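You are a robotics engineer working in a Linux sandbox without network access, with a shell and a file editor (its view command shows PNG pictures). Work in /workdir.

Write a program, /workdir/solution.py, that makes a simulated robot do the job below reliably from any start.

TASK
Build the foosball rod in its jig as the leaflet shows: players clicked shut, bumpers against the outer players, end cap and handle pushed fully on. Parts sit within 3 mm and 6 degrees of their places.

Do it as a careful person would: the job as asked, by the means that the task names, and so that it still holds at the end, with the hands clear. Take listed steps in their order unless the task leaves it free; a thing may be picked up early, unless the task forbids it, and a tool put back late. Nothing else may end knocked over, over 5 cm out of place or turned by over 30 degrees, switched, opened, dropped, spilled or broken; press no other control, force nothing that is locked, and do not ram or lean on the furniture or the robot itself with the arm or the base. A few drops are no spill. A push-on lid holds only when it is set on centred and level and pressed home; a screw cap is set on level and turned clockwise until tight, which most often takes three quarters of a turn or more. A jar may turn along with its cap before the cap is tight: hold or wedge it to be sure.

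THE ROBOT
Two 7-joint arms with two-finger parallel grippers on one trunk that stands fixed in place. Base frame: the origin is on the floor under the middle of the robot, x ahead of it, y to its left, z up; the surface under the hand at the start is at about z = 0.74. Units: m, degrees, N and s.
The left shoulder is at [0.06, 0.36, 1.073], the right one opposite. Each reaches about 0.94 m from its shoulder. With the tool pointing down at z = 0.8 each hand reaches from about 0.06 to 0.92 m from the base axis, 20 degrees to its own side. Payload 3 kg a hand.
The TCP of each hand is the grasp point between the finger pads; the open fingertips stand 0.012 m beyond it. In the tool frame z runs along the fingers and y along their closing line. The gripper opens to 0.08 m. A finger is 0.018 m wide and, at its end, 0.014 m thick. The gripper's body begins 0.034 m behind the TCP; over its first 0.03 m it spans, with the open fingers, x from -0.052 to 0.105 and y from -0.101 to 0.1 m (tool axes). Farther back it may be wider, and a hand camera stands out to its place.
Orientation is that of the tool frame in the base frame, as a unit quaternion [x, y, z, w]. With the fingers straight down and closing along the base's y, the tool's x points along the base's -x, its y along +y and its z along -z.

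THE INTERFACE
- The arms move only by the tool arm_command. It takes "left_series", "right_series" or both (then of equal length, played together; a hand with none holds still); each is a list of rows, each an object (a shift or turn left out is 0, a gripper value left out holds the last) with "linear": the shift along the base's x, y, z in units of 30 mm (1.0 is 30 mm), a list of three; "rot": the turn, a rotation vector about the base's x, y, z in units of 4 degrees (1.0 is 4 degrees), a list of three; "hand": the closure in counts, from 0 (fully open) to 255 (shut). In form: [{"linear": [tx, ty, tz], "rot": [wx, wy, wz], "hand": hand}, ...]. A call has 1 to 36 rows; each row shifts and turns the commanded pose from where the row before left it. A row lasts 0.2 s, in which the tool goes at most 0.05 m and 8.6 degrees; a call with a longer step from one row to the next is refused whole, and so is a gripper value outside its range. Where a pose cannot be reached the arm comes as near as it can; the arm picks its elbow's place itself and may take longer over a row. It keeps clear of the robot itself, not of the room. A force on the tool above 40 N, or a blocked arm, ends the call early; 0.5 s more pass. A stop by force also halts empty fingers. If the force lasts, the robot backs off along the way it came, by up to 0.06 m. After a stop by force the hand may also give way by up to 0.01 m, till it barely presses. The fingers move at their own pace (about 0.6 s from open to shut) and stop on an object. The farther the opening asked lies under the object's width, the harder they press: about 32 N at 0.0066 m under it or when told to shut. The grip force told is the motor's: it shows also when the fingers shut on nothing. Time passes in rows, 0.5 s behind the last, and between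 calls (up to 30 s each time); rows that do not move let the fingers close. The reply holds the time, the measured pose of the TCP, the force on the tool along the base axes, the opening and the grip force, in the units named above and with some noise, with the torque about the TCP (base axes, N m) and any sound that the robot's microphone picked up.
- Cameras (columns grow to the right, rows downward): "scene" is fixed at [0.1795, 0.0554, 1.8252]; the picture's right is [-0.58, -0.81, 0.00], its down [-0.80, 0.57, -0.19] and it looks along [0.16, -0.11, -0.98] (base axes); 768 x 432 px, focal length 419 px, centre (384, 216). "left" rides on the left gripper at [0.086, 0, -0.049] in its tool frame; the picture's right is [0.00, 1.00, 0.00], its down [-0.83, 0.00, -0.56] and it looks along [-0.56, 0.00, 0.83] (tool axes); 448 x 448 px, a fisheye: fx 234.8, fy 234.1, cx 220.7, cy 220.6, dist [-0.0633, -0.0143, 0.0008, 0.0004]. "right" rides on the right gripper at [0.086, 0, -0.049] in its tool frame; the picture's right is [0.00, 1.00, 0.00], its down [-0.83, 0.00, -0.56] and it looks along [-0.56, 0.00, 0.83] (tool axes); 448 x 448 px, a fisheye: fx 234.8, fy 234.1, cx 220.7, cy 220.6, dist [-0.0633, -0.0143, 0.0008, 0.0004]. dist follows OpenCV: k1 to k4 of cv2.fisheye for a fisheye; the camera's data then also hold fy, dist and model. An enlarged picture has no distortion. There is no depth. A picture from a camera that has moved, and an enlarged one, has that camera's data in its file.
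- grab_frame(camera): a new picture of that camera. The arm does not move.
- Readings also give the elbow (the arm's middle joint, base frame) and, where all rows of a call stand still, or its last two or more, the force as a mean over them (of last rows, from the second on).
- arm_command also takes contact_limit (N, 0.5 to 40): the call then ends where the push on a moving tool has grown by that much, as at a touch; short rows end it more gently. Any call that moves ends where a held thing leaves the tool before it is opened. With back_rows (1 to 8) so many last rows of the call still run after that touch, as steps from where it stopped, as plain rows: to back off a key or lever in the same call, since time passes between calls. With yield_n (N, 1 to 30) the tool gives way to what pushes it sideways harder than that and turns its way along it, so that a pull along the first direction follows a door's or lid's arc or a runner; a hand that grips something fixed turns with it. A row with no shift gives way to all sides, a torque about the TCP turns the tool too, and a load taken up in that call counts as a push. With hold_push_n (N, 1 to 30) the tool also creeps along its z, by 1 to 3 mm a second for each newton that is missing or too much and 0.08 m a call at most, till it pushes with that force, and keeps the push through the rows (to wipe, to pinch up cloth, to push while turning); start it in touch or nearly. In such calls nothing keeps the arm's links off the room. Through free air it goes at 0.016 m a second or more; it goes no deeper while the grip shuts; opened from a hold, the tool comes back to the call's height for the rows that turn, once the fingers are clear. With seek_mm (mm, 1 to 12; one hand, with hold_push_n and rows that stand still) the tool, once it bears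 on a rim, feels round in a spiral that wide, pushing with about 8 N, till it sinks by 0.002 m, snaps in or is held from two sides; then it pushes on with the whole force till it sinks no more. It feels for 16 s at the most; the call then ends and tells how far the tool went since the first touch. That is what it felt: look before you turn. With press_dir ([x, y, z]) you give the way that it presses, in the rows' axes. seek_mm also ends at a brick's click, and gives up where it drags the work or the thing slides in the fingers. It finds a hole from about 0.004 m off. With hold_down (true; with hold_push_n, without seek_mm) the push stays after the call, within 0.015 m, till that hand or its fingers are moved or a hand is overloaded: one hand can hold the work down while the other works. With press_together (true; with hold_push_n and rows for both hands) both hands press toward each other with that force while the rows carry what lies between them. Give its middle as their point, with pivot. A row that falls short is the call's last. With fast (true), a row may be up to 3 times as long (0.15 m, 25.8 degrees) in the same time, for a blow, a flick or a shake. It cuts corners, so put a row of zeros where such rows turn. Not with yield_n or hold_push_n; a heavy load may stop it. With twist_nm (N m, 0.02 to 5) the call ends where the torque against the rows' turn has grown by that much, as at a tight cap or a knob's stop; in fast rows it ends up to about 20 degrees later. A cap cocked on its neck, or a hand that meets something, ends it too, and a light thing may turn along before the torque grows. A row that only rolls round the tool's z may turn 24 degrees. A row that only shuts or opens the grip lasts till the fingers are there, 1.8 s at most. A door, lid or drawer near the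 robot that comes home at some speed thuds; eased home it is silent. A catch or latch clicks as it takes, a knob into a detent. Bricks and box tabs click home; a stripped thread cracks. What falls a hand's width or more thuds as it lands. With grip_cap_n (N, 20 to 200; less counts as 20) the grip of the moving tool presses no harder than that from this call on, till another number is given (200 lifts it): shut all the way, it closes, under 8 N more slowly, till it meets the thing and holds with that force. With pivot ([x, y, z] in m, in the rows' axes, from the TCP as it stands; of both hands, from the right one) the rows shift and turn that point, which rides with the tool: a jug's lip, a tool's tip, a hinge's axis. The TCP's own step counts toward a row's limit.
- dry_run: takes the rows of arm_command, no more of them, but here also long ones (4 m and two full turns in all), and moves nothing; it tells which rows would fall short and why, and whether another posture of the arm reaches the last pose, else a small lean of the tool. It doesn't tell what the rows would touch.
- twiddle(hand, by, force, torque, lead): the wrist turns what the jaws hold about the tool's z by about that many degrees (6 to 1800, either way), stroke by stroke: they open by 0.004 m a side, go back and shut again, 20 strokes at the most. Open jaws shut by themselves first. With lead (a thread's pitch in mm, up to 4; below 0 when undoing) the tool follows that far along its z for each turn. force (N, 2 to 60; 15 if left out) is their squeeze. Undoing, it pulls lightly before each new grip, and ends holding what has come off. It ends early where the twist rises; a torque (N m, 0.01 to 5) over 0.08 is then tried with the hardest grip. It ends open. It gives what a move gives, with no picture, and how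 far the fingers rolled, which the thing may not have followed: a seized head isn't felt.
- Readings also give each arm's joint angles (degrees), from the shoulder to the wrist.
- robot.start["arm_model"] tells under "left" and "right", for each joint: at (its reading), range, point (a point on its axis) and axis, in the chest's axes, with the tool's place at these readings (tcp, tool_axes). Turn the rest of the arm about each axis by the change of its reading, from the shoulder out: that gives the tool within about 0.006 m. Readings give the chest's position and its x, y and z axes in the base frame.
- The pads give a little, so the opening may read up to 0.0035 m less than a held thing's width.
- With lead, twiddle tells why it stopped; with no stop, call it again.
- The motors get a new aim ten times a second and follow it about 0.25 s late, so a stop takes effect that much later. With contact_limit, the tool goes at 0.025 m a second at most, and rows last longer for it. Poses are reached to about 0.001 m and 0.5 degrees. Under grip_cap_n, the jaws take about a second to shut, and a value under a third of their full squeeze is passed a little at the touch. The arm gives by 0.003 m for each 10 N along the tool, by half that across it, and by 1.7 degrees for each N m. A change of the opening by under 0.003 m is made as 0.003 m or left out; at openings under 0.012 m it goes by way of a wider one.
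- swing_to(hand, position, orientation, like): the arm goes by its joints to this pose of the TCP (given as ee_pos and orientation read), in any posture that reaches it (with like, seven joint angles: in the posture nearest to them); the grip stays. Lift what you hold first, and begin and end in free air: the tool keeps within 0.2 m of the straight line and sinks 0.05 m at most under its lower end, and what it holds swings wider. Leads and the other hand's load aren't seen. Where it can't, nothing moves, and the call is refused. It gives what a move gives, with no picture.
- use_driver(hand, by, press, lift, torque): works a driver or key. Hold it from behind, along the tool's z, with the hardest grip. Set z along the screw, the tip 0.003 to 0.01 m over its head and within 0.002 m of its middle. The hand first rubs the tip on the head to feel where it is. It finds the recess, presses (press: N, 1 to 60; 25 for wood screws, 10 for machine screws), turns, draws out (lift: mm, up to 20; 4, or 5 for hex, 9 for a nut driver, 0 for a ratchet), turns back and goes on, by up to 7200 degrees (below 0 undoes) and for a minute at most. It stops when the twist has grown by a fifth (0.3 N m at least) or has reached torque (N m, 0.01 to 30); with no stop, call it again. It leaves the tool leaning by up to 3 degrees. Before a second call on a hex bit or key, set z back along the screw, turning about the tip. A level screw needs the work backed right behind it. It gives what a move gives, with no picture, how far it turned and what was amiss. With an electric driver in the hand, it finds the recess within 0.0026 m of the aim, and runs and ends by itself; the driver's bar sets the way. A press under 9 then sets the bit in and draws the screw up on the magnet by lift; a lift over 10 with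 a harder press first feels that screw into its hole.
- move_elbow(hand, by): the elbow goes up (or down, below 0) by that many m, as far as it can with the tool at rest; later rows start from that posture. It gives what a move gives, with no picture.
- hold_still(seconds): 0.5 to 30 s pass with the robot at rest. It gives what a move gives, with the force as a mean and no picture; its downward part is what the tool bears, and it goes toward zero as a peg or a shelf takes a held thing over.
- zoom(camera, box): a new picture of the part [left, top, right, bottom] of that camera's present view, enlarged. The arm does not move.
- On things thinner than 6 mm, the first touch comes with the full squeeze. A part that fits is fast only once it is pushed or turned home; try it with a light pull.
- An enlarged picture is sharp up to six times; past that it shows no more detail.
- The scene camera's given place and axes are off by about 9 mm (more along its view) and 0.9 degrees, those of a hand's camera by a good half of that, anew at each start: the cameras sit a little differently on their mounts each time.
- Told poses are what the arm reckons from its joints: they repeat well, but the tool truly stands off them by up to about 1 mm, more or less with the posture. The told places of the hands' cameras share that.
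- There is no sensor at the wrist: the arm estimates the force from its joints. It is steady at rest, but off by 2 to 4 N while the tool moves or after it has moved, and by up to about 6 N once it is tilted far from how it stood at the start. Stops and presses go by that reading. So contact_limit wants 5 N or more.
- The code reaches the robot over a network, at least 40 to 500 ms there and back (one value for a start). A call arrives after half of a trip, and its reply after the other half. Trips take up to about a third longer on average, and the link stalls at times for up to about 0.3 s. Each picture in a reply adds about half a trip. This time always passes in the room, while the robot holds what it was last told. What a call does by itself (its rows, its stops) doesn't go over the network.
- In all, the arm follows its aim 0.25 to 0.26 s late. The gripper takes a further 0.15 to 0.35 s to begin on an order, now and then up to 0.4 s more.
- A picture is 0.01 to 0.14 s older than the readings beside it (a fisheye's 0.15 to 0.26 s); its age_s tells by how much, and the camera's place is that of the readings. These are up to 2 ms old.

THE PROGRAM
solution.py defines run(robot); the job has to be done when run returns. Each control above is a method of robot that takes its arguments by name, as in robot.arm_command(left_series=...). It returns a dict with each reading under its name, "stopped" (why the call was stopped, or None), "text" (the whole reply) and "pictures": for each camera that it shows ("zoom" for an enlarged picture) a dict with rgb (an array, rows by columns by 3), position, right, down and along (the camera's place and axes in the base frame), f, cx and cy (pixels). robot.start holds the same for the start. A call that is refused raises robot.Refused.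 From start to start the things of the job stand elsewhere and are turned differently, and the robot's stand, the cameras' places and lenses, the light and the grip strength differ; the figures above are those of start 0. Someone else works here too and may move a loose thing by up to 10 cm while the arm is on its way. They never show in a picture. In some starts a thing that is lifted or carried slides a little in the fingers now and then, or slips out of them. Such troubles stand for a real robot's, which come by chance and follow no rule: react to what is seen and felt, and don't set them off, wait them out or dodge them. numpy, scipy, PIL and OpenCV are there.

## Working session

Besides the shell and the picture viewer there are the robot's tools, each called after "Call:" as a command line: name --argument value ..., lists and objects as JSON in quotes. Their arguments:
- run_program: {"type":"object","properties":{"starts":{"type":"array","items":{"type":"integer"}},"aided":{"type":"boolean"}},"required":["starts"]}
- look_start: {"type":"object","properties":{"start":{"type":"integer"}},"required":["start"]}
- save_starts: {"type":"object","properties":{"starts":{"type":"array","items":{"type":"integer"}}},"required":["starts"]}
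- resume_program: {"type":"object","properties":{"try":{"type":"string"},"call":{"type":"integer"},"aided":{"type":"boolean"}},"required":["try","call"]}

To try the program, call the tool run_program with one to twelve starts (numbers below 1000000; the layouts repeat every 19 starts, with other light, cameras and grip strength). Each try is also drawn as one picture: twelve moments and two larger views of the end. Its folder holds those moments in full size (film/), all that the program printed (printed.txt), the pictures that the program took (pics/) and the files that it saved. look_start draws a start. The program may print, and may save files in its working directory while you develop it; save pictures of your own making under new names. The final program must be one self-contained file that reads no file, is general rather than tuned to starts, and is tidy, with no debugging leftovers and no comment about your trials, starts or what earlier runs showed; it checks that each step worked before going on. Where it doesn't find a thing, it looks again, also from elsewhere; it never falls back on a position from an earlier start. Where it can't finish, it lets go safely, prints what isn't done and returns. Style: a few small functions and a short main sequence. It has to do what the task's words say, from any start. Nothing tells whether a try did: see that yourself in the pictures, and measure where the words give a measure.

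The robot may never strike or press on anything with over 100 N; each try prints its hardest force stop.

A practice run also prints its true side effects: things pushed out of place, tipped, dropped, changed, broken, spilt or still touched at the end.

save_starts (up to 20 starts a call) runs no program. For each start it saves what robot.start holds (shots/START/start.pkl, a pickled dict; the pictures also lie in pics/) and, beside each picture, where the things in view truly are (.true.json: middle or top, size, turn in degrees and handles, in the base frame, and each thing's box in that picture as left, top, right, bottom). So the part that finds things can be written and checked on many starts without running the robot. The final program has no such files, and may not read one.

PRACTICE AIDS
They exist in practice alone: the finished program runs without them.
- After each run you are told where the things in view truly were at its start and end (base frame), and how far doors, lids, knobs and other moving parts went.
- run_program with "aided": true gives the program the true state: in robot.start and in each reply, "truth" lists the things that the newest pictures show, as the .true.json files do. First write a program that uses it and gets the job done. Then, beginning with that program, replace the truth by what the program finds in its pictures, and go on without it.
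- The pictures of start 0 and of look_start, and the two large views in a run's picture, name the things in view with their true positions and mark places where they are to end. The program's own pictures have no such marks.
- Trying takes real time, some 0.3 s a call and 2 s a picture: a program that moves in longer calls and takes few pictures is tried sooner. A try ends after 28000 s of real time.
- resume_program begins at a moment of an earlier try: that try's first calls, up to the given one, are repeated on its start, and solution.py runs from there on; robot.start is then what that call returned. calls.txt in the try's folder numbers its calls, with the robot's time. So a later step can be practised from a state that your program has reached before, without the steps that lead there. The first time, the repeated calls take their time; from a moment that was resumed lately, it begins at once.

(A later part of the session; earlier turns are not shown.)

View /workdir/pics/m.png

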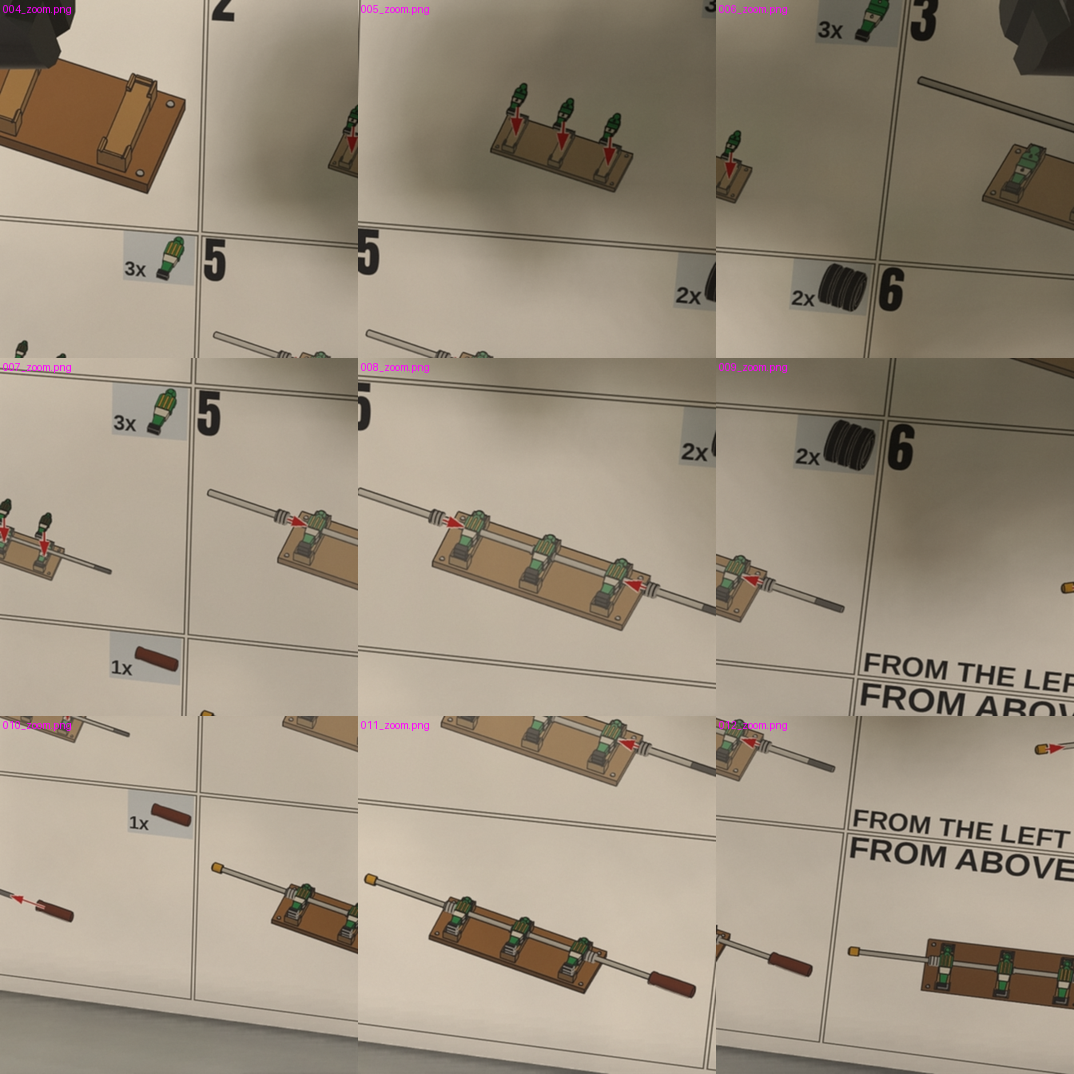

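```bash
cd /workdir && cat dev/vis.py
```

```text
import cv2
import numpy as np
from scipy.optimize import least_squares
from scipy.spatial import ConvexHull
from scipy.spatial.transform import Rotation

MM = 0.001
TABLE = 0.74


def pose(x=0.0, y=0.0, z=0.0, yaw=0.0, pitch=0.0, roll=0.0):
    """A 4 x 4 frame from a place in metres and turns in degrees."""
    frame = np.eye(4)
    frame[:3, :3] = Rotation.from_euler("ZYX", [yaw, pitch, roll], degrees=True).as_matrix()
    frame[:3, 3] = x, y, z
    return frame


def nudge(vector):
    """The frame of a small shift and rotation vector."""
    frame = np.eye(4)
    frame[:3, :3] = Rotation.from_rotvec(vector[3:]).as_matrix()
    frame[:3, 3] = vector[:3]
    return frame


def apply(frame, points):
    return np.asarray(points, float) @ frame[:3, :3].T + frame[:3, 3]


inv = np.linalg.inv


def slab(outline, low, high):
    """Corners of a prism whose outline is given as (x, half width) pairs, in mm."""
    return np.array([(x, s * w, z) for x, w in outline for s in (-1, 1) for z in (low, high)], float)


def turned(profile, order=(0, 1, 2)):
    """Points of a body of revolution given as (place along the axis, radius) pairs, in mm."""
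    angles = np.linspace(0, 2 * np.pi, 20, endpoint=False)
    return np.array([(x, r * np.cos(a), r * np.sin(a)) for x, r in profile for a in angles])[:, order]


class Shape:
    """A thing made of coloured convex solids."""

    def __init__(self, *solids, step=1.5, plain=()):
        self.solids, self.step, self.plain = solids, step * MM, plain
        self.colours = np.array([colour for colour, _ in solids] + [""])
        self.planes, edges = [], []
        for index, (_, points) in enumerate(solids):
            hull = ConvexHull(points * MM)
            self.planes.append(np.unique(hull.equations.round(7), axis=0))
            for face, corners in enumerate(hull.simplices):
                for k, other in enumerate(hull.neighbors[face]):
                    if other > face:
                        a, b = hull.points[np.delete(corners, k)]
                        edges.append([index, *a, *b, *hull.equations[face], *hull.equations[other]])
        self.edges = np.array(edges)

    def cast(self, origins, rays):
        """Which solid each ray meets first (-1 for none), and after how many ray lengths."""
        which, depth = np.full(len(rays), -1), np.full(len(rays), np.inf)
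        for index, planes in enumerate(self.planes):
            slope = rays @ planes[:, :3].T + 1e-12
            reach = -(origins @ planes[:, :3].T + planes[:, 3]) / slope
            enter = np.where(slope < 0, reach, 0).max(axis=1)
            hit = (enter < np.where(slope > 0, reach, np.inf).min(axis=1)) & (enter < depth)
            which[hit], depth[hit] = index, enter[hit]
        return which, depth

    def outline(self, eye, step):
        """Points on the colour borders seen from the eye, their outward directions and both colours."""
        facing = [self.edges[:, k:k + 4] @ np.append(eye, 1) > 0 for k in (7, 11)]
        edges = self.edges[facing[0] != facing[1]]
        counts = np.ceil(np.linalg.norm(edges[:, 4:7] - edges[:, 1:4], axis=1) / step).astype(int)
        edges = np.repeat(edges, counts, axis=0)
        along = edges[:, 4:7] - edges[:, 1:4]
        points = edges[:, 1:4] + along * np.concatenate([(np.arange(n) + 0.5) / n for n in counts])[:, None]
        out = np.cross(along, points - eye)
        out *= (np.sign((out * (edges[:, 7:10] + edges[:, 11:14])).sum(axis=1)) / np.linalg.norm(out, axis=1))[:, None]
        inner, _ = self.cast(eye, points - 0.2 * MM * out - eye)
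        outer, depth = self.cast(eye, points + 0.6 * MM * out - eye)
        inside, outside = self.colours[edges[:, 0].astype(int)], self.colours[outer]
        keep = (self.colours[inner] == inside) & (inside != outside) & (depth > 0.98)
        return points[keep], out[keep], inside[keep], outside[keep]


def ramp(values, zero, one):
    return np.clip((values - zero) / (one - zero), 0, 1)


def colour_maps(rgb):
    """How much each pixel looks like each colour, judged against the grey of the table."""
    logs = np.log(cv2.GaussianBlur(rgb, (0, 0), 0.7) + 4)
    warm, golden = logs[..., 0] - logs[..., 1], logs[..., 1] - logs[..., 2]
    for _ in range(3):
        tint = np.hypot(warm, golden) + (logs[..., 1] < np.log(60))
        grey = tint <= max(0.22, np.percentile(tint, 1))
        warm, golden = warm - np.median(warm[grey]), golden - np.median(golden[grey])
    bright = np.exp(logs.max(axis=2) - np.median(logs.max(axis=2)[grey]))
    wood = ramp(warm, 0.06, 0.18) * ramp(golden, 0.1, 0.26)
    return {
        "green": ramp(-warm, 0.2, 0.6),
        "wood": wood,
        "nest": wood,
        "stripe": ramp(golden + 0.6 * warm, 0.15, 0.5) * ramp(warm, -0.5, -0.2),
        "yellow": ramp(golden - 1.5 * warm, 0.15, 0.4) * ramp(warm, 0.0, 0.1) * ramp(bright, 0.6, 0.9),
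        "red": ramp(warm - golden, -0.05, 0.1) * ramp(warm, 0.2, 0.35),
        "black": ramp(bright, 0.7, 0.45) * ramp(np.hypot(warm, golden), 0.45, 0.25),
    }


def sample(image, spots):
    spots = spots.astype(np.float32)
    return cv2.remap(image, spots[..., 0], spots[..., 1], cv2.INTER_LINEAR)


class View:
    """A picture of a hand camera, with the camera's frame."""

    def __init__(self, picture, mount):
        self.lens = picture
        self.rgb = picture["rgb"].astype(np.float32)
        self.maps = colour_maps(self.rgb)
        rows, columns = np.indices(self.rgb.shape[:2])
        self.clear = (np.hypot(columns - picture["cx"], rows - picture["cy"]) < 215).astype(np.float32)
        axes = np.column_stack([picture["right"], picture["down"], picture["along"]])
        self.frame = nudge([*picture["position"], *Rotation.from_matrix(axes).as_rotvec()]) @ mount

    def project(self, points):
        """Pixels of points given in the camera's frame."""
        lens = self.lens
        off_axis = np.hypot(points[..., 0], points[..., 1]) + 1e-12
        angle = np.minimum(np.arctan2(off_axis, points[..., 2]), 1.5)
        radius = angle * np.polyval([*lens["dist"][::-1], 1], angle ** 2)
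        return points[..., :2] * (radius / off_axis)[..., None] * [lens["f"], lens["fy"]] + [lens["cx"] - 0.5, lens["cy"] - 0.5]

    def borders(self, shape, placed, reach):
        """Where the colour borders of a shape, placed in the camera's frame, show within reach (m) of their places."""
        points, out, inside, outside = shape.outline(inv(placed)[:3, 3], shape.step)
        spots = self.project(apply(placed, points))
        seen = np.linalg.norm(spots - [self.lens["cx"], self.lens["cy"]], axis=1) < 215
        if not seen.any():
            return np.zeros((0, 3)), np.zeros((0, 2)), np.zeros((0, 2)), np.zeros(0)
        points, out, inside, outside, spots = (a[seen] for a in (points, out, inside, outside, spots))
        normals = self.project(apply(placed, points + MM * out)) - spots
        scale = np.linalg.norm(normals, axis=1, keepdims=True)
        normals /= scale
        span = np.maximum(reach / MM * scale, 1.5)
        offsets = np.arange(-np.ceil(span.max()) - 2.5, np.ceil(span.max()) + 3, 0.5)
        lines = spots[:, None] + offsets[:, None] * normals[:, None]
        rgb = sample(self.rgb, lines)
        slope = np.linalg.norm(rgb[:, 5:-3] - rgb[:, 3:-5], axis=2)
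        change = np.zeros_like(slope)
        for colour, image in self.maps.items():
            side = (inside == colour).astype(float) - (outside == colour)
            if side.any():
                amount = sample(image, lines)
                change += side[:, None] * (amount[:, :-8] - amount[:, 8:])
        plain = np.isin(inside, shape.plain)
        change[plain] = np.maximum(change[plain], 0.3)
        offsets = offsets[4:-4]
        score = slope * np.clip(change, 0, 0.6) * np.exp(-0.7 * (offsets / span) ** 2) * (abs(offsets) <= span)
        rows, best = np.arange(len(points)), score.argmax(axis=1).clip(1, len(offsets) - 2)
        before, peak, after = (slope[rows, best + k] for k in (-1, 0, 1))
        shift = np.clip((after - before) / np.maximum(2 * (2 * peak - before - after), 1e-3), -1, 1)
        spots = spots + (offsets[best] + 0.5 * shift)[:, None] * normals
        return points, normals, spots, ramp(score[rows, best], 1.0, 8.0)


def refine(shape, frame, views, slack, mount_slack=(0,) * 6, reaches=(5, 3, 2, 1.2, 0.8)):
    """Fit a shape's frame to the views, by the given slack (mm, degrees) along and about its axes.

    Returns the frame, the share of its borders that the views confirm, and the correction of the camera's mount.
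    """
    scale = np.concatenate([slack, mount_slack]) * np.tile([MM] * 3 + [np.radians(1)] * 3, 2)
    state = np.zeros(12)

    def placed(view, state):
        return inv(view.frame @ nudge(state[6:] * scale[6:])) @ frame @ nudge(state[:6] * scale[:6])

    def errors(state):
        return np.concatenate([((view.project(apply(placed(view, state), points)) - spots) * normals).sum(axis=1)
                               for view, (points, normals, spots, _) in zip(views, found)])

    for reach in reaches:
        found = [view.borders(shape, placed(view, state), reach * MM) for view in views]
        trust = np.concatenate([f[3] for f in found])
        base = errors(state)
        slopes = np.column_stack([(errors(state + 1e-3 * e) - base) / 1e-3 if s else 0 * base
                                  for e, s in zip(np.eye(12), scale)])
        step = np.zeros(12)
        for width in np.geomspace(3 * reach, 0.5 * reach + 0.2, 6):
            weights = trust / (1 + ((base + slopes @ step) / width) ** 2) ** 2 * 0.5
            step = np.linalg.solve(slopes.T * weights @ slopes + np.eye(12), -slopes.T * weights @ base - state)
        state += step
    share = (trust * (abs(errors(state)) < 1.2)).sum() / max(len(trust), 20)
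    return frame @ nudge(state[:6] * scale[:6]), share, nudge(state[6:] * scale[6:])


def player(*extras):
    """A player half, with its origin under the groove's middle and its head towards +x."""
    return Shape(
        ("black", slab([(-64, 11), (-51, 11)], 0, 11)),
        ("green", slab([(-51, 7), (-29, 9)], 0, 11)),
        ("white", slab([(-29, 11), (-12, 13)], 0, 11)),
        *extras)


def head(*profile):
    return "green", turned(profile, (1, 2, 0)) + [31, 0, 0]


PITCH, FLOOR, HALF, TIP = 130 * MM, 30 * MM, 11 * MM, 342 * MM
NESTS = [pose(0, k * PITCH, FLOOR) for k in (1, 0, -1)]
CHEST = [(-12, 15), (17, 15), (22, 10)]
BACK = player(("green", slab([(-12, 15), (-6, 15)], 0, 11)), ("green", slab([(-6, 15), (6, 15)], 0, 5)),
              ("green", slab([(6, 15), (17, 15), (22, 10)], 0, 11)), ("green", slab([(22, 5), (25, 5)], 0, 11)),
              head((0, 9), (11, 9)))
FRONT = player(("green", slab(CHEST, 0, 11)), ("green", slab([(22, 5), (25, 5)], 0, 11)), head((0, 9), (7, 9), (11, 5)),
               *[("stripe", slab([(-10.5, 2.2), (19.5, 2.2)], 11, 11.1) + [0, y, 0]) for y in (-8, 0, 8)])
JIG = Shape(("wood", slab([(-75.5, 174.5), (51.5, 174.5)], 0, 13.7)),
            *[(colour, slab(outline, low, high) + [0, y, 0]) for y in (-130, 0, 130) for colour, outline, low, high in (
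                ("wood", [(-69.5, 16.4), (-50, 16.4)], 13.7, 35.6), ("wood", [(-50, 14), (27, 14)], 13.7, 29.9),
                ("nest", [(-48, 14), (22, 14)], 29.9, 30), ("wood", [(27, 14.4), (45.5, 14.4)], 13.7, 35.6))],
            step=2.5, plain=("nest",))
BUMPER = Shape(("black", turned([(-11, 9.5), (-9, 12), (9, 12), (11, 9.5)])))
CAP = Shape(("yellow", turned([(-12, 7), (-9, 10.5), (11, 10.5), (12, 9.5)])))
HANDLE = Shape(("red", turned([(-47.5, 9.5), (-45, 13), (-39, 15), (10, 15), (33, 14)])),
               ("red", turned([(33, 14), (41, 15), (46, 15), (47.5, 13.5)])))
ROD = Shape(("steel", turned([(-289.5, 6), (340, 6), (342, 4.8)], (1, 0, 2))),
            ("black", turned([(-339.5, 6.05), (-289.5, 6.05)], (1, 0, 2))),
            ("steel", turned([(-342, 4.8), (-339.5, 6)], (1, 0, 2))),
            *[("steel", turned([(s * 16, 6), (s * 18, 8.5), (s * 21.5, 8.5)], (1, 0, 2))) for s in (-1, 1)],
            step=2, plain=("steel",))


def search(shape, view, height, yaws, grid=3 * MM):
    """Frames, best first, at which a shape lying on the table matches the colours of a view."""
    corners = np.vstack([points for _, points in shape.solids]) * MM
    low, high = corners.min(axis=0), corners.max(axis=0)
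    pitch = np.sqrt(np.prod(high[:2] - low[:2] + 4 * grid) / 200)
    probes = np.mgrid[low[0] - 2 * grid:high[0] + 2 * grid:pitch, low[1] - 2 * grid:high[1] + 2 * grid:pitch].reshape(2, -1).T
    labels = shape.colours[shape.cast(np.insert(probes, 2, 1, axis=1), np.tile([0, 0, -1], (len(probes), 1)))[0]]
    labels = np.where(labels == "nest", "wood", labels)
    colours = [c for c in view.maps if c in labels and c != "stripe"]
    plane = np.moveaxis(np.mgrid[-0.1:1.3:grid, -1.1:0.9:grid, height:height + 1:1][..., 0], 0, -1)
    pixels = view.project(apply(inv(view.frame), plane))
    maps = {c: sample(view.maps[c] * view.clear, pixels) for c in colours}
    middle = probes[labels == colours[0]]
    anchor = middle[np.linalg.norm(middle - middle.mean(axis=0), axis=1).argmin()]
    on_table = (abs(plane[..., 0] - 0.55) < 0.35) & (abs(plane[..., 1] + 0.1) < 0.72)
    cells = np.argwhere((maps[colours[0]] > 0.4) & on_table)
    scores = np.zeros((len(yaws), len(cells)))
    for row, yaw in zip(scores, yaws):
        at = cells[:, None] + np.rint((probes - anchor) @ pose(yaw=yaw)[:2, :2].T / grid).astype(int)
        for c in colours:
            values = maps[c][at[..., 0].clip(0, len(plane) - 1), at[..., 1].clip(0, plane.shape[1] - 1)]
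            row += (values[:, labels == c].mean(axis=1) - values[:, labels == ""].mean(axis=1)) / len(colours)
    found = []
    while len(cells) and scores.max() > 0.3 and len(found) < 10:
        turn, cell = np.unravel_index(scores.argmax(), scores.shape)
        x, y, _ = plane[tuple(cells[cell])]
        found.append((pose(x, y, TABLE - low[2], yaws[turn]) @ pose(*-anchor), scores.max()))
        scores[:, np.linalg.norm(cells - cells[cell], axis=1) * grid < 0.4 * max(high - low)] = 0
    return found
```

```bash
cd /workdir && cat dev/arm.py && cat dev/expbase.py && cat dev/exp1.py
```

```text
class Unfinished(Exception):
    """A step could not be done."""


def numbers(frame):
    """Place and yaw, pitch and roll of a frame."""
    return np.concatenate([frame[:3, 3], Rotation.from_matrix(frame[:3, :3]).as_euler("ZYX", degrees=True)])


def lifted(frame, by):
    return pose(z=by) @ frame


def at_height(frame, height):
    return lifted(frame, height - frame[2, 3])


def gap(one, other):
    """Distance (mm) and angle (degrees) between two frames."""
    between = inv(one) @ other
    return np.linalg.norm(between[:3, 3]) / MM, np.degrees(Rotation.from_matrix(between[:3, :3]).magnitude())


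class Link:
    """Calls the robot and keeps its newest readings."""

    def __init__(self, robot):
        self.robot, self.reading = robot, dict(robot.start)

    def call(self, control, **arguments):
        reply = getattr(self.robot, control)(**arguments)
        self.reading.update(reply)
        return reply

    def play(self, paths, **options):
        """Lead one or both hands through lists of frames. Returns why they were stopped, or None."""
        for first in range(0, max(map(len, paths.values())), 36):
            series = {arm.side + "_series": arm.rows(path[first:first + 36]) for arm, path in paths.items()}
            stopped = self.call("arm_command", **series, **options)["stopped"]
            for arm, path in paths.items():
                arm.arrive(path[first:first + 36][-1])
            if stopped:
                return stopped
        return None


class Arm:
    """An arm. Its frame lies at the TCP, with z up the hand and the camera behind it on the -x side."""

    def __init__(self, link, side):
        self.link, self.side, self.sign = link, side, 1 if side == "left" else -1
        self.mount, self.aim = np.eye(4), self.frame

    def read(self, name):
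        return np.array(self.link.reading[f"{self.side}_{name}"])

    @property
    def frame(self):
        turn = Rotation.from_quat(self.read("orientation")).as_rotvec()
        return nudge([*self.read("ee_pos"), *turn]) @ pose(pitch=180)

    def twist(self, frame):
        """How far the wrist is turned from the middle of its range."""
        x, y, _, yaw, _, _ = numbers(frame)
        return (yaw - np.degrees(np.arctan2(y - 0.36 * self.sign, x - 0.06)) + 45 * self.sign + 180) % 360 - 180

    def steps(self, start, end, step):
        """Frames along the way between two frames, turning the way that the wrist can."""
        first, last = numbers(start), numbers(end)
        turn = self.twist(end) - self.twist(start)
        last[3] = first[3] + turn + (last[3] - first[3] - turn + 180) % 360 - 180
        count = int(max(np.linalg.norm((last - first)[:3]) / step, np.linalg.norm((last - first)[3:]) / 8)) + 1
        return [pose(*(first + (last - first) * k / count)) for k in range(1, count + 1)]

    def rows(self, frames):
        return [{"linear": ((b[:3, 3] - a[:3, 3]) / 0.03).tolist(),
                 "rot": (Rotation.from_matrix(b[:3, :3] @ a[:3, :3].T).as_rotvec(degrees=True) / 4).tolist()}
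                for a, b in zip([self.aim, *frames], frames)]

    def arrive(self, target):
        """Reckon where the arm now aims. It lands with a little scatter, so small misses count only in part."""
        miss = inv(target) @ self.frame
        share = 0.4 if gap(target, self.frame)[0] < 1.2 and not self.link.reading["stopped"] else 1
        self.aim = target @ nudge(share * np.append(miss[:3, 3], Rotation.from_matrix(miss[:3, :3]).as_rotvec()))

    def move(self, *targets, step=0.04, **options):
        path = [f for start, end in zip([self.aim, *targets], targets) for f in self.steps(start, end, step)]
        return self.link.play({self: path}, **options)

    def settle(self, target):
        """Go to a frame and correct what the arm falls short of it."""
        for _ in range(4):
            if self.move(target, step=0.01) or max(gap(self.frame, target)) < 0.6:
                break

    def grip(self, width, **options):
        self.link.call("arm_command", **{self.side + "_series": [{"hand": 255 * (1 - width / 0.08)}]}, **options)

    def look(self):
        return View(self.link.call("grab_frame", camera=self.side)["pictures"][self.side], self.mount)


def gaze(point, distance, yaw=0.0, pitch=0.0):
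    """The hand's frame that puts a point on the camera's axis."""
    return pose(*point, yaw, pitch) @ pose(0.086 - 0.56 * distance, 0, 0.83 * distance - 0.049)


import pickle, time
np.set_printoptions(suppress=True, linewidth=170)
def six(T): return np.round(numbers(T) * [1000, 1000, 1000, 1, 1, 1], 2)
def show(arm, tag=""):
    r = arm.link.reading
    print("%-10s t=%.1f" % (tag, r["time"]), arm.side[0], six(arm.frame), "F", r[arm.side + "_contact_force"], "T", r[arm.side + "_ft_torque"], "w", r[arm.side + "_gripper_width"], r[arm.side + "_grip_force"], (r["stopped"] or "")[:70],
          [l for l in r["text"].split("\n") if l.strip() and not l.startswith(("left", "right", "chest", "time", "truth", "stopped in"))] or "")
def truths(link, *names):
    for t in link.reading.get("truth", []):
        if any(n in t["name"] for n in names): print("   truth", t["name"], t["centre"], t["yaw"], t["tilt"], t["foot_top_z"])
def setup(robot):
    link = Link(robot)
    left, right = Arm(link, "left"), Arm(link, "right")
    d = lambda x, y, z, a, b, c: pose(x * MM, y * MM, z * MM, a, b, c)
    left.mount, right.mount = d(-0.42, -6.66, -0.47, 0.08, -0.03, -0.45), d(2.09, -1.03, 0.88, -0.46, -0.52, -0.32)
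    return link, left, right, pose(0.5096, -0.1502, 0.74)
def over(arm, T, h=0.85):
    arm.move(at_height(arm.frame, max(h, arm.frame[2, 3])), at_height(T, h))
def pick(arm, T, opening, width):
    over(arm, T); arm.grip(opening); arm.move(lifted(T, 0.02)); arm.settle(T); show(arm, "at")
    arm.grip(0); show(arm, "gripped"); arm.move(lifted(T, 0.005), step=0.005); arm.move(at_height(T, 0.83)); show(arm, "up")


def find_jig(views):
    found = [(score, frame, view) for view in views for frame, score in search(JIG, view, TABLE + 0.018, range(-21, 22, 3), 5 * MM)[:1]]
    _, frame, view = max(found, key=lambda f: f[0])
    return refine(JIG, frame, [view], (20, 20, 3, 0, 0, 3), reaches=(10, 6, 4, 2, 1.5))[:2]


def park(arm, jig):
    return pose(0.42, np.clip(jig[1, 3] + 0.5 * arm.sign, -0.6, 0.6), 0.98)


def calibrate(arm, jig):
    views = []
    for y, distance, yaw, pitch in ((0.13, 0.2, -150, 15), (0.1, 0.24, -85, 0), (-0.12, 0.2, -60, 30), (-0.1, 0.19, 0, 0), (0, 0.28, 0, 30), (0.12, 0.19, 40, 10)):
        target = gaze(apply(jig, [-0.01, y * arm.sign, 0.025]), distance, yaw * arm.sign, pitch)
        print(arm.move(target), gap(arm.frame, target))
        views.append(arm.look())
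    for reaches in ((12, 9, 6, 4, 3), (3, 2, 1.2, 0.8)):
        jig, share, mount = refine(JIG, jig, views, (20, 20, 3, 0, 0, 3), (5, 5, 5, 0.6, 0.6, 0.6), reaches)
        arm.mount = arm.mount @ mount
        for view in views:
            view.frame = view.frame @ mount
    print(arm.side, numbers(jig).round(4), share, numbers(arm.mount).round(4))
    return jig, views


def run(robot):
    import pickle
    link = Link(robot)
    left, right = Arm(link, "left"), Arm(link, "right")
    jig, share = find_jig([View(robot.start["pictures"][s], np.eye(4)) for s in ("left", "right")])
    print(numbers(jig), share)
    out = {}
    right.move(park(right, jig))
    for arm in (left, right):
        j, views = calibrate(arm, jig)
        for y in (0.18, 0.45):
            target = gaze(apply(jig, [0.03, y * arm.sign, 0]), 0.34, 0, 17)
            print(arm.move(target), gap(arm.frame, target))
            views.append(arm.look())
        out[arm.side] = (j, arm.mount, [v.lens for v in views])
        arm.move(park(arm, jig))
    pickle.dump(out, open("survey.pkl", "wb"))
```

```bash
cd /workdir && cat dev/exp5.py && cat dev/exp7.py && cat dev/dbg.py && cat tab.py && ls runs dev
```

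```text
def get_player(arm, shape, x, y, along, up):
    for attempt in range(3):
        arm.grip(0.08)
        over(arm, gaze((x, y, 0.74), 0.2, 0, 10), 0.87)
        v = arm.look()
        c = sorted([f for f, s in search(BACK, v, TABLE + 0.009, range(0, 360, 10))], key=lambda f: np.hypot(f[0, 3] - x, f[1, 3] - y))
        P, q, _ = refine(shape, c[0], [v], (5, 5, 0, 0, 0, 8)); print("player", six(P @ pose(-0.012)), q)
        G = P @ pose(along, 0, up)
        over(arm, G); arm.grip(0.046); arm.move(lifted(G, 0.025)); v = arm.look()
        P2, q, _ = refine(shape, P, [v], (3, 3, 0, 0, 0, 3)); print("close", six(inv(P) @ P2), q)
        if q > 0.4: break
    G = P2 @ pose(along, 0, up)
    arm.move(lifted(G, 0.012)); arm.settle(G); show(arm, "at"); held = inv(arm.frame) @ P2
    arm.grip(0); show(arm, "gripped"); arm.move(at_height(G, 0.83))
    return held

def run(robot):
    link, left, right, jig = setup(robot)
    right.move(pose(0.45, -0.6, 0.95))
    for arm, T, r, to in ((left, pose(0.523, 0.117, 0.757, -85), 0.012, (0.42, 0.36)), (left, pose(0.516, 0.203, 0.756, -85), 0.0105, (0.49, 0.42)),
                          (right, pose(0.526, -0.379, 0.757, 99), 0.012, (0.63, -0.56)), (right, pose(0.543, -0.48, 0.76, 100), 0.015, (0.56, -0.66))):
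        T = lifted(T, 0.0045)
        pick(arm, T, 2 * r + 0.016, 2 * r)
        P = pose(*to, 0.74 + r + 0.0045, -90 * arm.sign)
        over(arm, P, 0.83); arm.move(lifted(P, 0.01)); arm.settle(lifted(P, 0.0002))
        arm.grip(2 * r + 0.004); arm.grip(2 * r + 0.016); arm.move(lifted(P, 0.06))
    right.move(pose(0.45, -0.6, 0.95))
    for k, (x, y) in enumerate(((0.402, 0.117), (0.372, 0.227), (0.554, 0.283))):
        held = get_player(left, BACK, x, y, 0.0025, 0.015)
        N = jig @ NESTS[2 - k]
        over(left, N @ inv(held), 0.83); left.move(lifted(N @ inv(held), 0.015))
        v = left.look()
        H, q, _ = refine(BACK, left.frame @ held, [v], (3, 2, 2, 1, 3, 1)); held2 = inv(left.frame) @ H
        J, q2, _ = refine(JIG, jig, [v], (2, 2, 1, 0, 0, 0.3), reaches=(3, 2, 1.2, 0.8))
        print("held", six(held), six(held2), q, "jig", six(J), q2)
        G = J @ NESTS[2 - k] @ inv(held2)
        left.settle(lifted(G, 0.007))
        left.move(lifted(G, -0.003), step=0.002, contact_limit=6); show(left, "set")
        left.grip(0.042); left.move(lifted(G, 0.06))
    print("ROD", link.reading["time"])
    R = pose(0.625, -0.127, 0.768, 3)
    hold = {left: pose(0, 0.28, 0.0035, -90), right: pose(0, -0.28, 0.0035, 90)}
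    V = []
    for arm in hold:
        over(arm, R @ hold[arm], 0.87); arm.grip(0.034); arm.move(lifted(R @ hold[arm], 0.05))
    for arm in hold:
        V.append(arm.look()); Q, q, _ = refine(ROD, R, V[-1:], (5, 5, 0, 0, 0, 1)); print("rod", six(Q), q)
    R, q, _ = refine(ROD, R, V, (5, 5, 1, 0, 0, 1)); print("rod", six(R), q)
    def both(*Ts, step=0.01, **kw):
        paths = {a: [f @ hold[a] for s, e in zip(Ts, Ts[1:]) for f in left.steps(s, e, step)] for a in hold}
        return link.play(paths, **kw)
    for arm in hold: arm.move(lifted(R @ hold[arm], 0.01)); arm.settle(R @ hold[arm]); show(arm, "at rod")
    link.call("arm_command", left_series=[{"hand": 255}], right_series=[{"hand": 255}])
    for arm in hold: show(arm, "gripped")
    N = jig @ pose(z=FLOOR + HALF)
    both(R, at_height(R, 0.81), at_height(N, 0.81), lifted(N, 0.016))
    for arm in hold: show(arm, "above")
    V = [a.look() for a in hold]; truths(link, "rod")
    for v in V + [V]:
        Q, q, _ = refine(ROD, lifted(N, 0.016), v if isinstance(v, list) else [v], (3, 3, 1, 0.2, 0, 0.3)); print("rod", six(Q), q)
    both(lifted(N, 0.016), lifted(N, 0.0), step=0.002, contact_limit=8)
    for arm in hold: show(arm, "down")
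    link.call("arm_command", left_series=[{"hand": 255 * 0.65}], right_series=[{"hand": 255 * 0.65}])
    both(N, lifted(N, 0.06))
    V = [a.look() for a in hold]; truths(link, "rod", "back")
    Q, q, _ = refine(ROD, N, V, (3, 3, 2, 0.2, 0, 0.3)); print("rod", six(Q), q)
    left.move(pose(0.45, 0.4, 0.95))
    print("FRONTS", link.reading["time"])
    for k, (x, y) in enumerate(((0.384, -0.354), (0.438, -0.432), (0.447, -0.56))):
        held = get_player(right, FRONT, x, y, 0.018, 0.0155)
        N = jig @ NESTS[k] @ pose(z=HALF)
        over(right, N @ inv(held), 0.84); right.move(lifted(N @ inv(held), 0.018))
        v = right.look()
        H, q, _ = refine(FRONT, right.frame @ held, [v], (3, 2, 2, 1, 3, 1)); held2 = inv(right.frame) @ H
        J, q2, _ = refine(JIG, jig, [v], (2, 2, 1, 0, 0, 0.3), reaches=(3, 2, 1.2, 0.8))
        print("held", six(held), six(held2), q, "jig", six(J), q2)
        G = J @ NESTS[k] @ pose(z=HALF) @ inv(held2)
        right.settle(lifted(G, 0.008)); show(right, "above"); print(six(G))
        right.move(lifted(G, -0.003), step=0.002, contact_limit=8); show(right, "set")
        right.look(); truths(link, "front")
        right.grip(0.042); right.move(lifted(G, 0.03)); right.grip(0)
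        right.look(); truths(link, "front")
        P = N @ pose(-0.003, 0, HALF + 0.012)
        right.move(lifted(P, 0.012))
        right.move(lifted(P, -0.012), step=0.002, contact_limit=30); show(right, "press")
        right.move(lifted(P, 0.06)); right.look(); truths(link, "front")


def get_cyl(arm, shape, r, x, y, yaw, along=0.0):
    arm.grip(0.08)
    P = pose(x, y, TABLE + r, yaw)
    G = P @ pose(along, 0, 0.0045)
    over(arm, G); arm.move(lifted(G, 0.04)); v = arm.look()
    P, q, _ = refine(shape, P, [v], (5, 5, 0, 0, 0, 5), reaches=(8, 5, 3, 2, 1.2, 0.8)); print("cyl", six(P), q)
    G = P @ pose(along, 0, 0.0045)
    arm.grip(2 * r + 0.016); arm.move(lifted(G, 0.012)); arm.settle(G); held = inv(arm.frame) @ P
    arm.grip(0); show(arm, "gripped"); arm.move(at_height(G, 0.83))
    return held


def fit_on(link, arm, shape, r, half, x, y, depths, jig, along=0.0, limit=20, other=None):
    R = jig @ pose(z=FLOOR + HALF)
    held = get_cyl(arm, shape, r, x, y, -90 * arm.sign, along)
    def at(d, dx=0, dz=0):
        return R @ pose(dx * MM, arm.sign * (TIP + (d + half) * MM), dz * MM, -90 * arm.sign) @ inv(held)
    over(arm, at(30), 0.83); arm.settle(at(30)); v = arm.look()
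    H, q, _ = refine(shape, arm.frame @ held, [v], (2, 1, 2, 0, 2, 1)); print("held", six(held), six(inv(arm.frame) @ H), q); held = inv(arm.frame) @ H
    Q, q, _ = refine(ROD, R, [v], (2, 2, 0, 0, 0, 0.2)); print("rod", six(Q), q); R = Q
    arm.settle(at(6))
    for d in depths:
        s = arm.move(at(d), step=0.004, contact_limit=limit); show(arm, f"{d}"); print("      depth", round(arm.sign * (at(0)[1, 3] - arm.frame[1, 3]) / MM, 1), other and other.read("contact_force"), other and six(other.frame)[:3])
        if s or abs(arm.read("contact_force")[1]) > 28: break
    arm.look(); truths(link, "bumper", "steel", "back", "cap", "handle")
    arm.grip(2 * r + 0.012); arm.move(at_height(arm.frame, 0.86)); arm.look(); truths(link, "bumper", "steel", "cap", "handle")

def run(robot):
    link, left, right, jig = setup(robot)
    left.move(pose(y=0.0015) @ left.frame); left.grip(0.036); left.move(at_height(left.frame, 0.86), pose(0.49, 0.35, 0.88, -90))
    fit_on(link, right, BUMPER, 0.012, 11, 0.628, -0.56, (-10, -60, -180, -202), jig, -0.002, 8)
    print("CAP", link.reading["time"])
    right.move(pose(0.51, -0.15 - 0.215, 0.86, 90)); right.move(pose(0.51, -0.15 - 0.215, 0.80, 90)); right.settle(pose(0.51, -0.15 - 0.215, 0.7845, 90)); right.grip(0); show(right, "holds")
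    fit_on(link, left, CAP, 0.0105, 12, 0.49, 0.417, range(0, -34, -3), jig, 0, 30, right)
    right.grip(0.04); right.move(at_height(right.frame, 0.86))
    print("HANDLE", link.reading["time"])
    left.move(pose(0.51, -0.15 + 0.215, 0.86, -90)); left.move(pose(0.51, -0.15 + 0.215, 0.80, -90)); left.settle(pose(0.51, -0.15 + 0.215, 0.7845, -90)); left.grip(0); show(left, "holds")
    fit_on(link, right, HANDLE, 0.015, 47.5, 0.54, -0.659, [0, -5, *range(-10, -100, -8)], jig, 0, 30, left)
    left.grip(0.04); left.move(at_height(left.frame, 0.9)); left.look();  truths(link, "bumper", "steel", "player", "cap", "handle")
import numpy as np, cv2, json, glob, pickle
from PIL import Image
def load(path):
    d=json.load(open(path.replace('.png','.json'))); d['rgb']=np.array(Image.open(path).convert('RGB')); return d
def overlay(S,v,items,sc=2,reach=1.0,crop=False):
    im=cv2.resize(v.lens['rgb'],None,fx=sc,fy=sc,interpolation=cv2.INTER_CUBIC); U=[]
    for shape,T in items:
        pl=S.inv(v.frame)@T
        p,n,s,t=v.borders(shape,pl,reach*S.MM)[:4]
        u=v.project(S.apply(pl,p)); e=abs(((u-s)*n).sum(1)); U.append(u)
        for uu,tt,ee in zip(u,t,e):
            cv2.circle(im,tuple(np.round(((uu+.5)*sc-.5)*16).astype(int)),10,(0,0,255) if tt>.4 and ee<1.2 else (255,0,0),-1,cv2.LINE_AA,4)
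    if crop:
        U=np.vstack(U); c=(U.min(0)+U.max(0))/2*sc; h=(np.ptp(U,axis=0).max()/2+12)*sc
        im=cv2.resize(cv2.getRectSubPix(im,(int(2*h),int(2*h)),tuple(c)),(crop,crop),interpolation=cv2.INTER_AREA)
    return im
def save(ims,cols,path='/workdir/pics/m.png'):
    h=max(i.shape[0] for i in ims); w=max(i.shape[1] for i in ims)
    W=np.zeros((h*((len(ims)+cols-1)//cols),w*cols,3),np.uint8)
    for k,i in enumerate(ims): W[k//cols*h:k//cols*h+i.shape[0],k%cols*w:k%cols*w+i.shape[1]]=i
    Image.fromarray(W).save(path)
def six(T):
    from scipy.spatial.transform import Rotation
    return np.round(np.r_[T[:3,3]*1000,Rotation.from_matrix(T[:3,:3]).as_euler('ZYX',degrees=True)],2)
np.set_printoptions(suppress=True,linewidth=160)
import json,pickle,numpy as np
def truth(i):
    seen={}
    for c in ['scene','left','right']:
        for t in json.load(open(f'shots/{i}/pics/000_{c}.true.json'))['things']:
            seen[(t['name'],tuple(t['centre']))]=t
    return list(seen.values())
if __name__=='__main__':
  for i in range(19):
    s=pickle.load(open(f'shots/{i}/start.pkl','rb'))
    print(i,'L',s['left_ee_pos'],'R',s['right_ee_pos'],'cam',s['pictures']['scene']['position'],s['pictures']['scene']['f'])
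    T=truth(i)
    for n in ['player back','striped player front','steel rod','rubber bumper','end cap','rod handle','short parts rest','long parts rest','leaflet']:
        print('   ',n[:14].ljust(14),' | '.join('%.3f %.3f %.3f %4d'%(*t['centre'],t['yaw']) for t in T if t['name']==n))
    print('   other',set(t['name'] for t in T)-set(['player back','striped player front','steel rod','rubber bumper','end cap','rod handle','short parts rest','long parts rest','leaflet','rod rest']))
dev:
arm.py
base0.py
cal0.pkl
cal0.py
col.py
dbg.py
exp1.py
exp2.py
exp3.py
exp4.py
exp5.py
exp6.py
exp7.py
exp8.py
expbase.py
hand.py
jigfit.py
jigs.pkl
lay.py
meas.py
meas2.py
mont.py
off.py
t1.py
vis.py

runs:
001_start0
003_start0
004_start0
005_start0
006_start0
007_start0
008_start0
008_start11
008_start14
009_start18
010_start0
011_start0
012_start0
013_start0
014_start0
015_start0
016_start0
```

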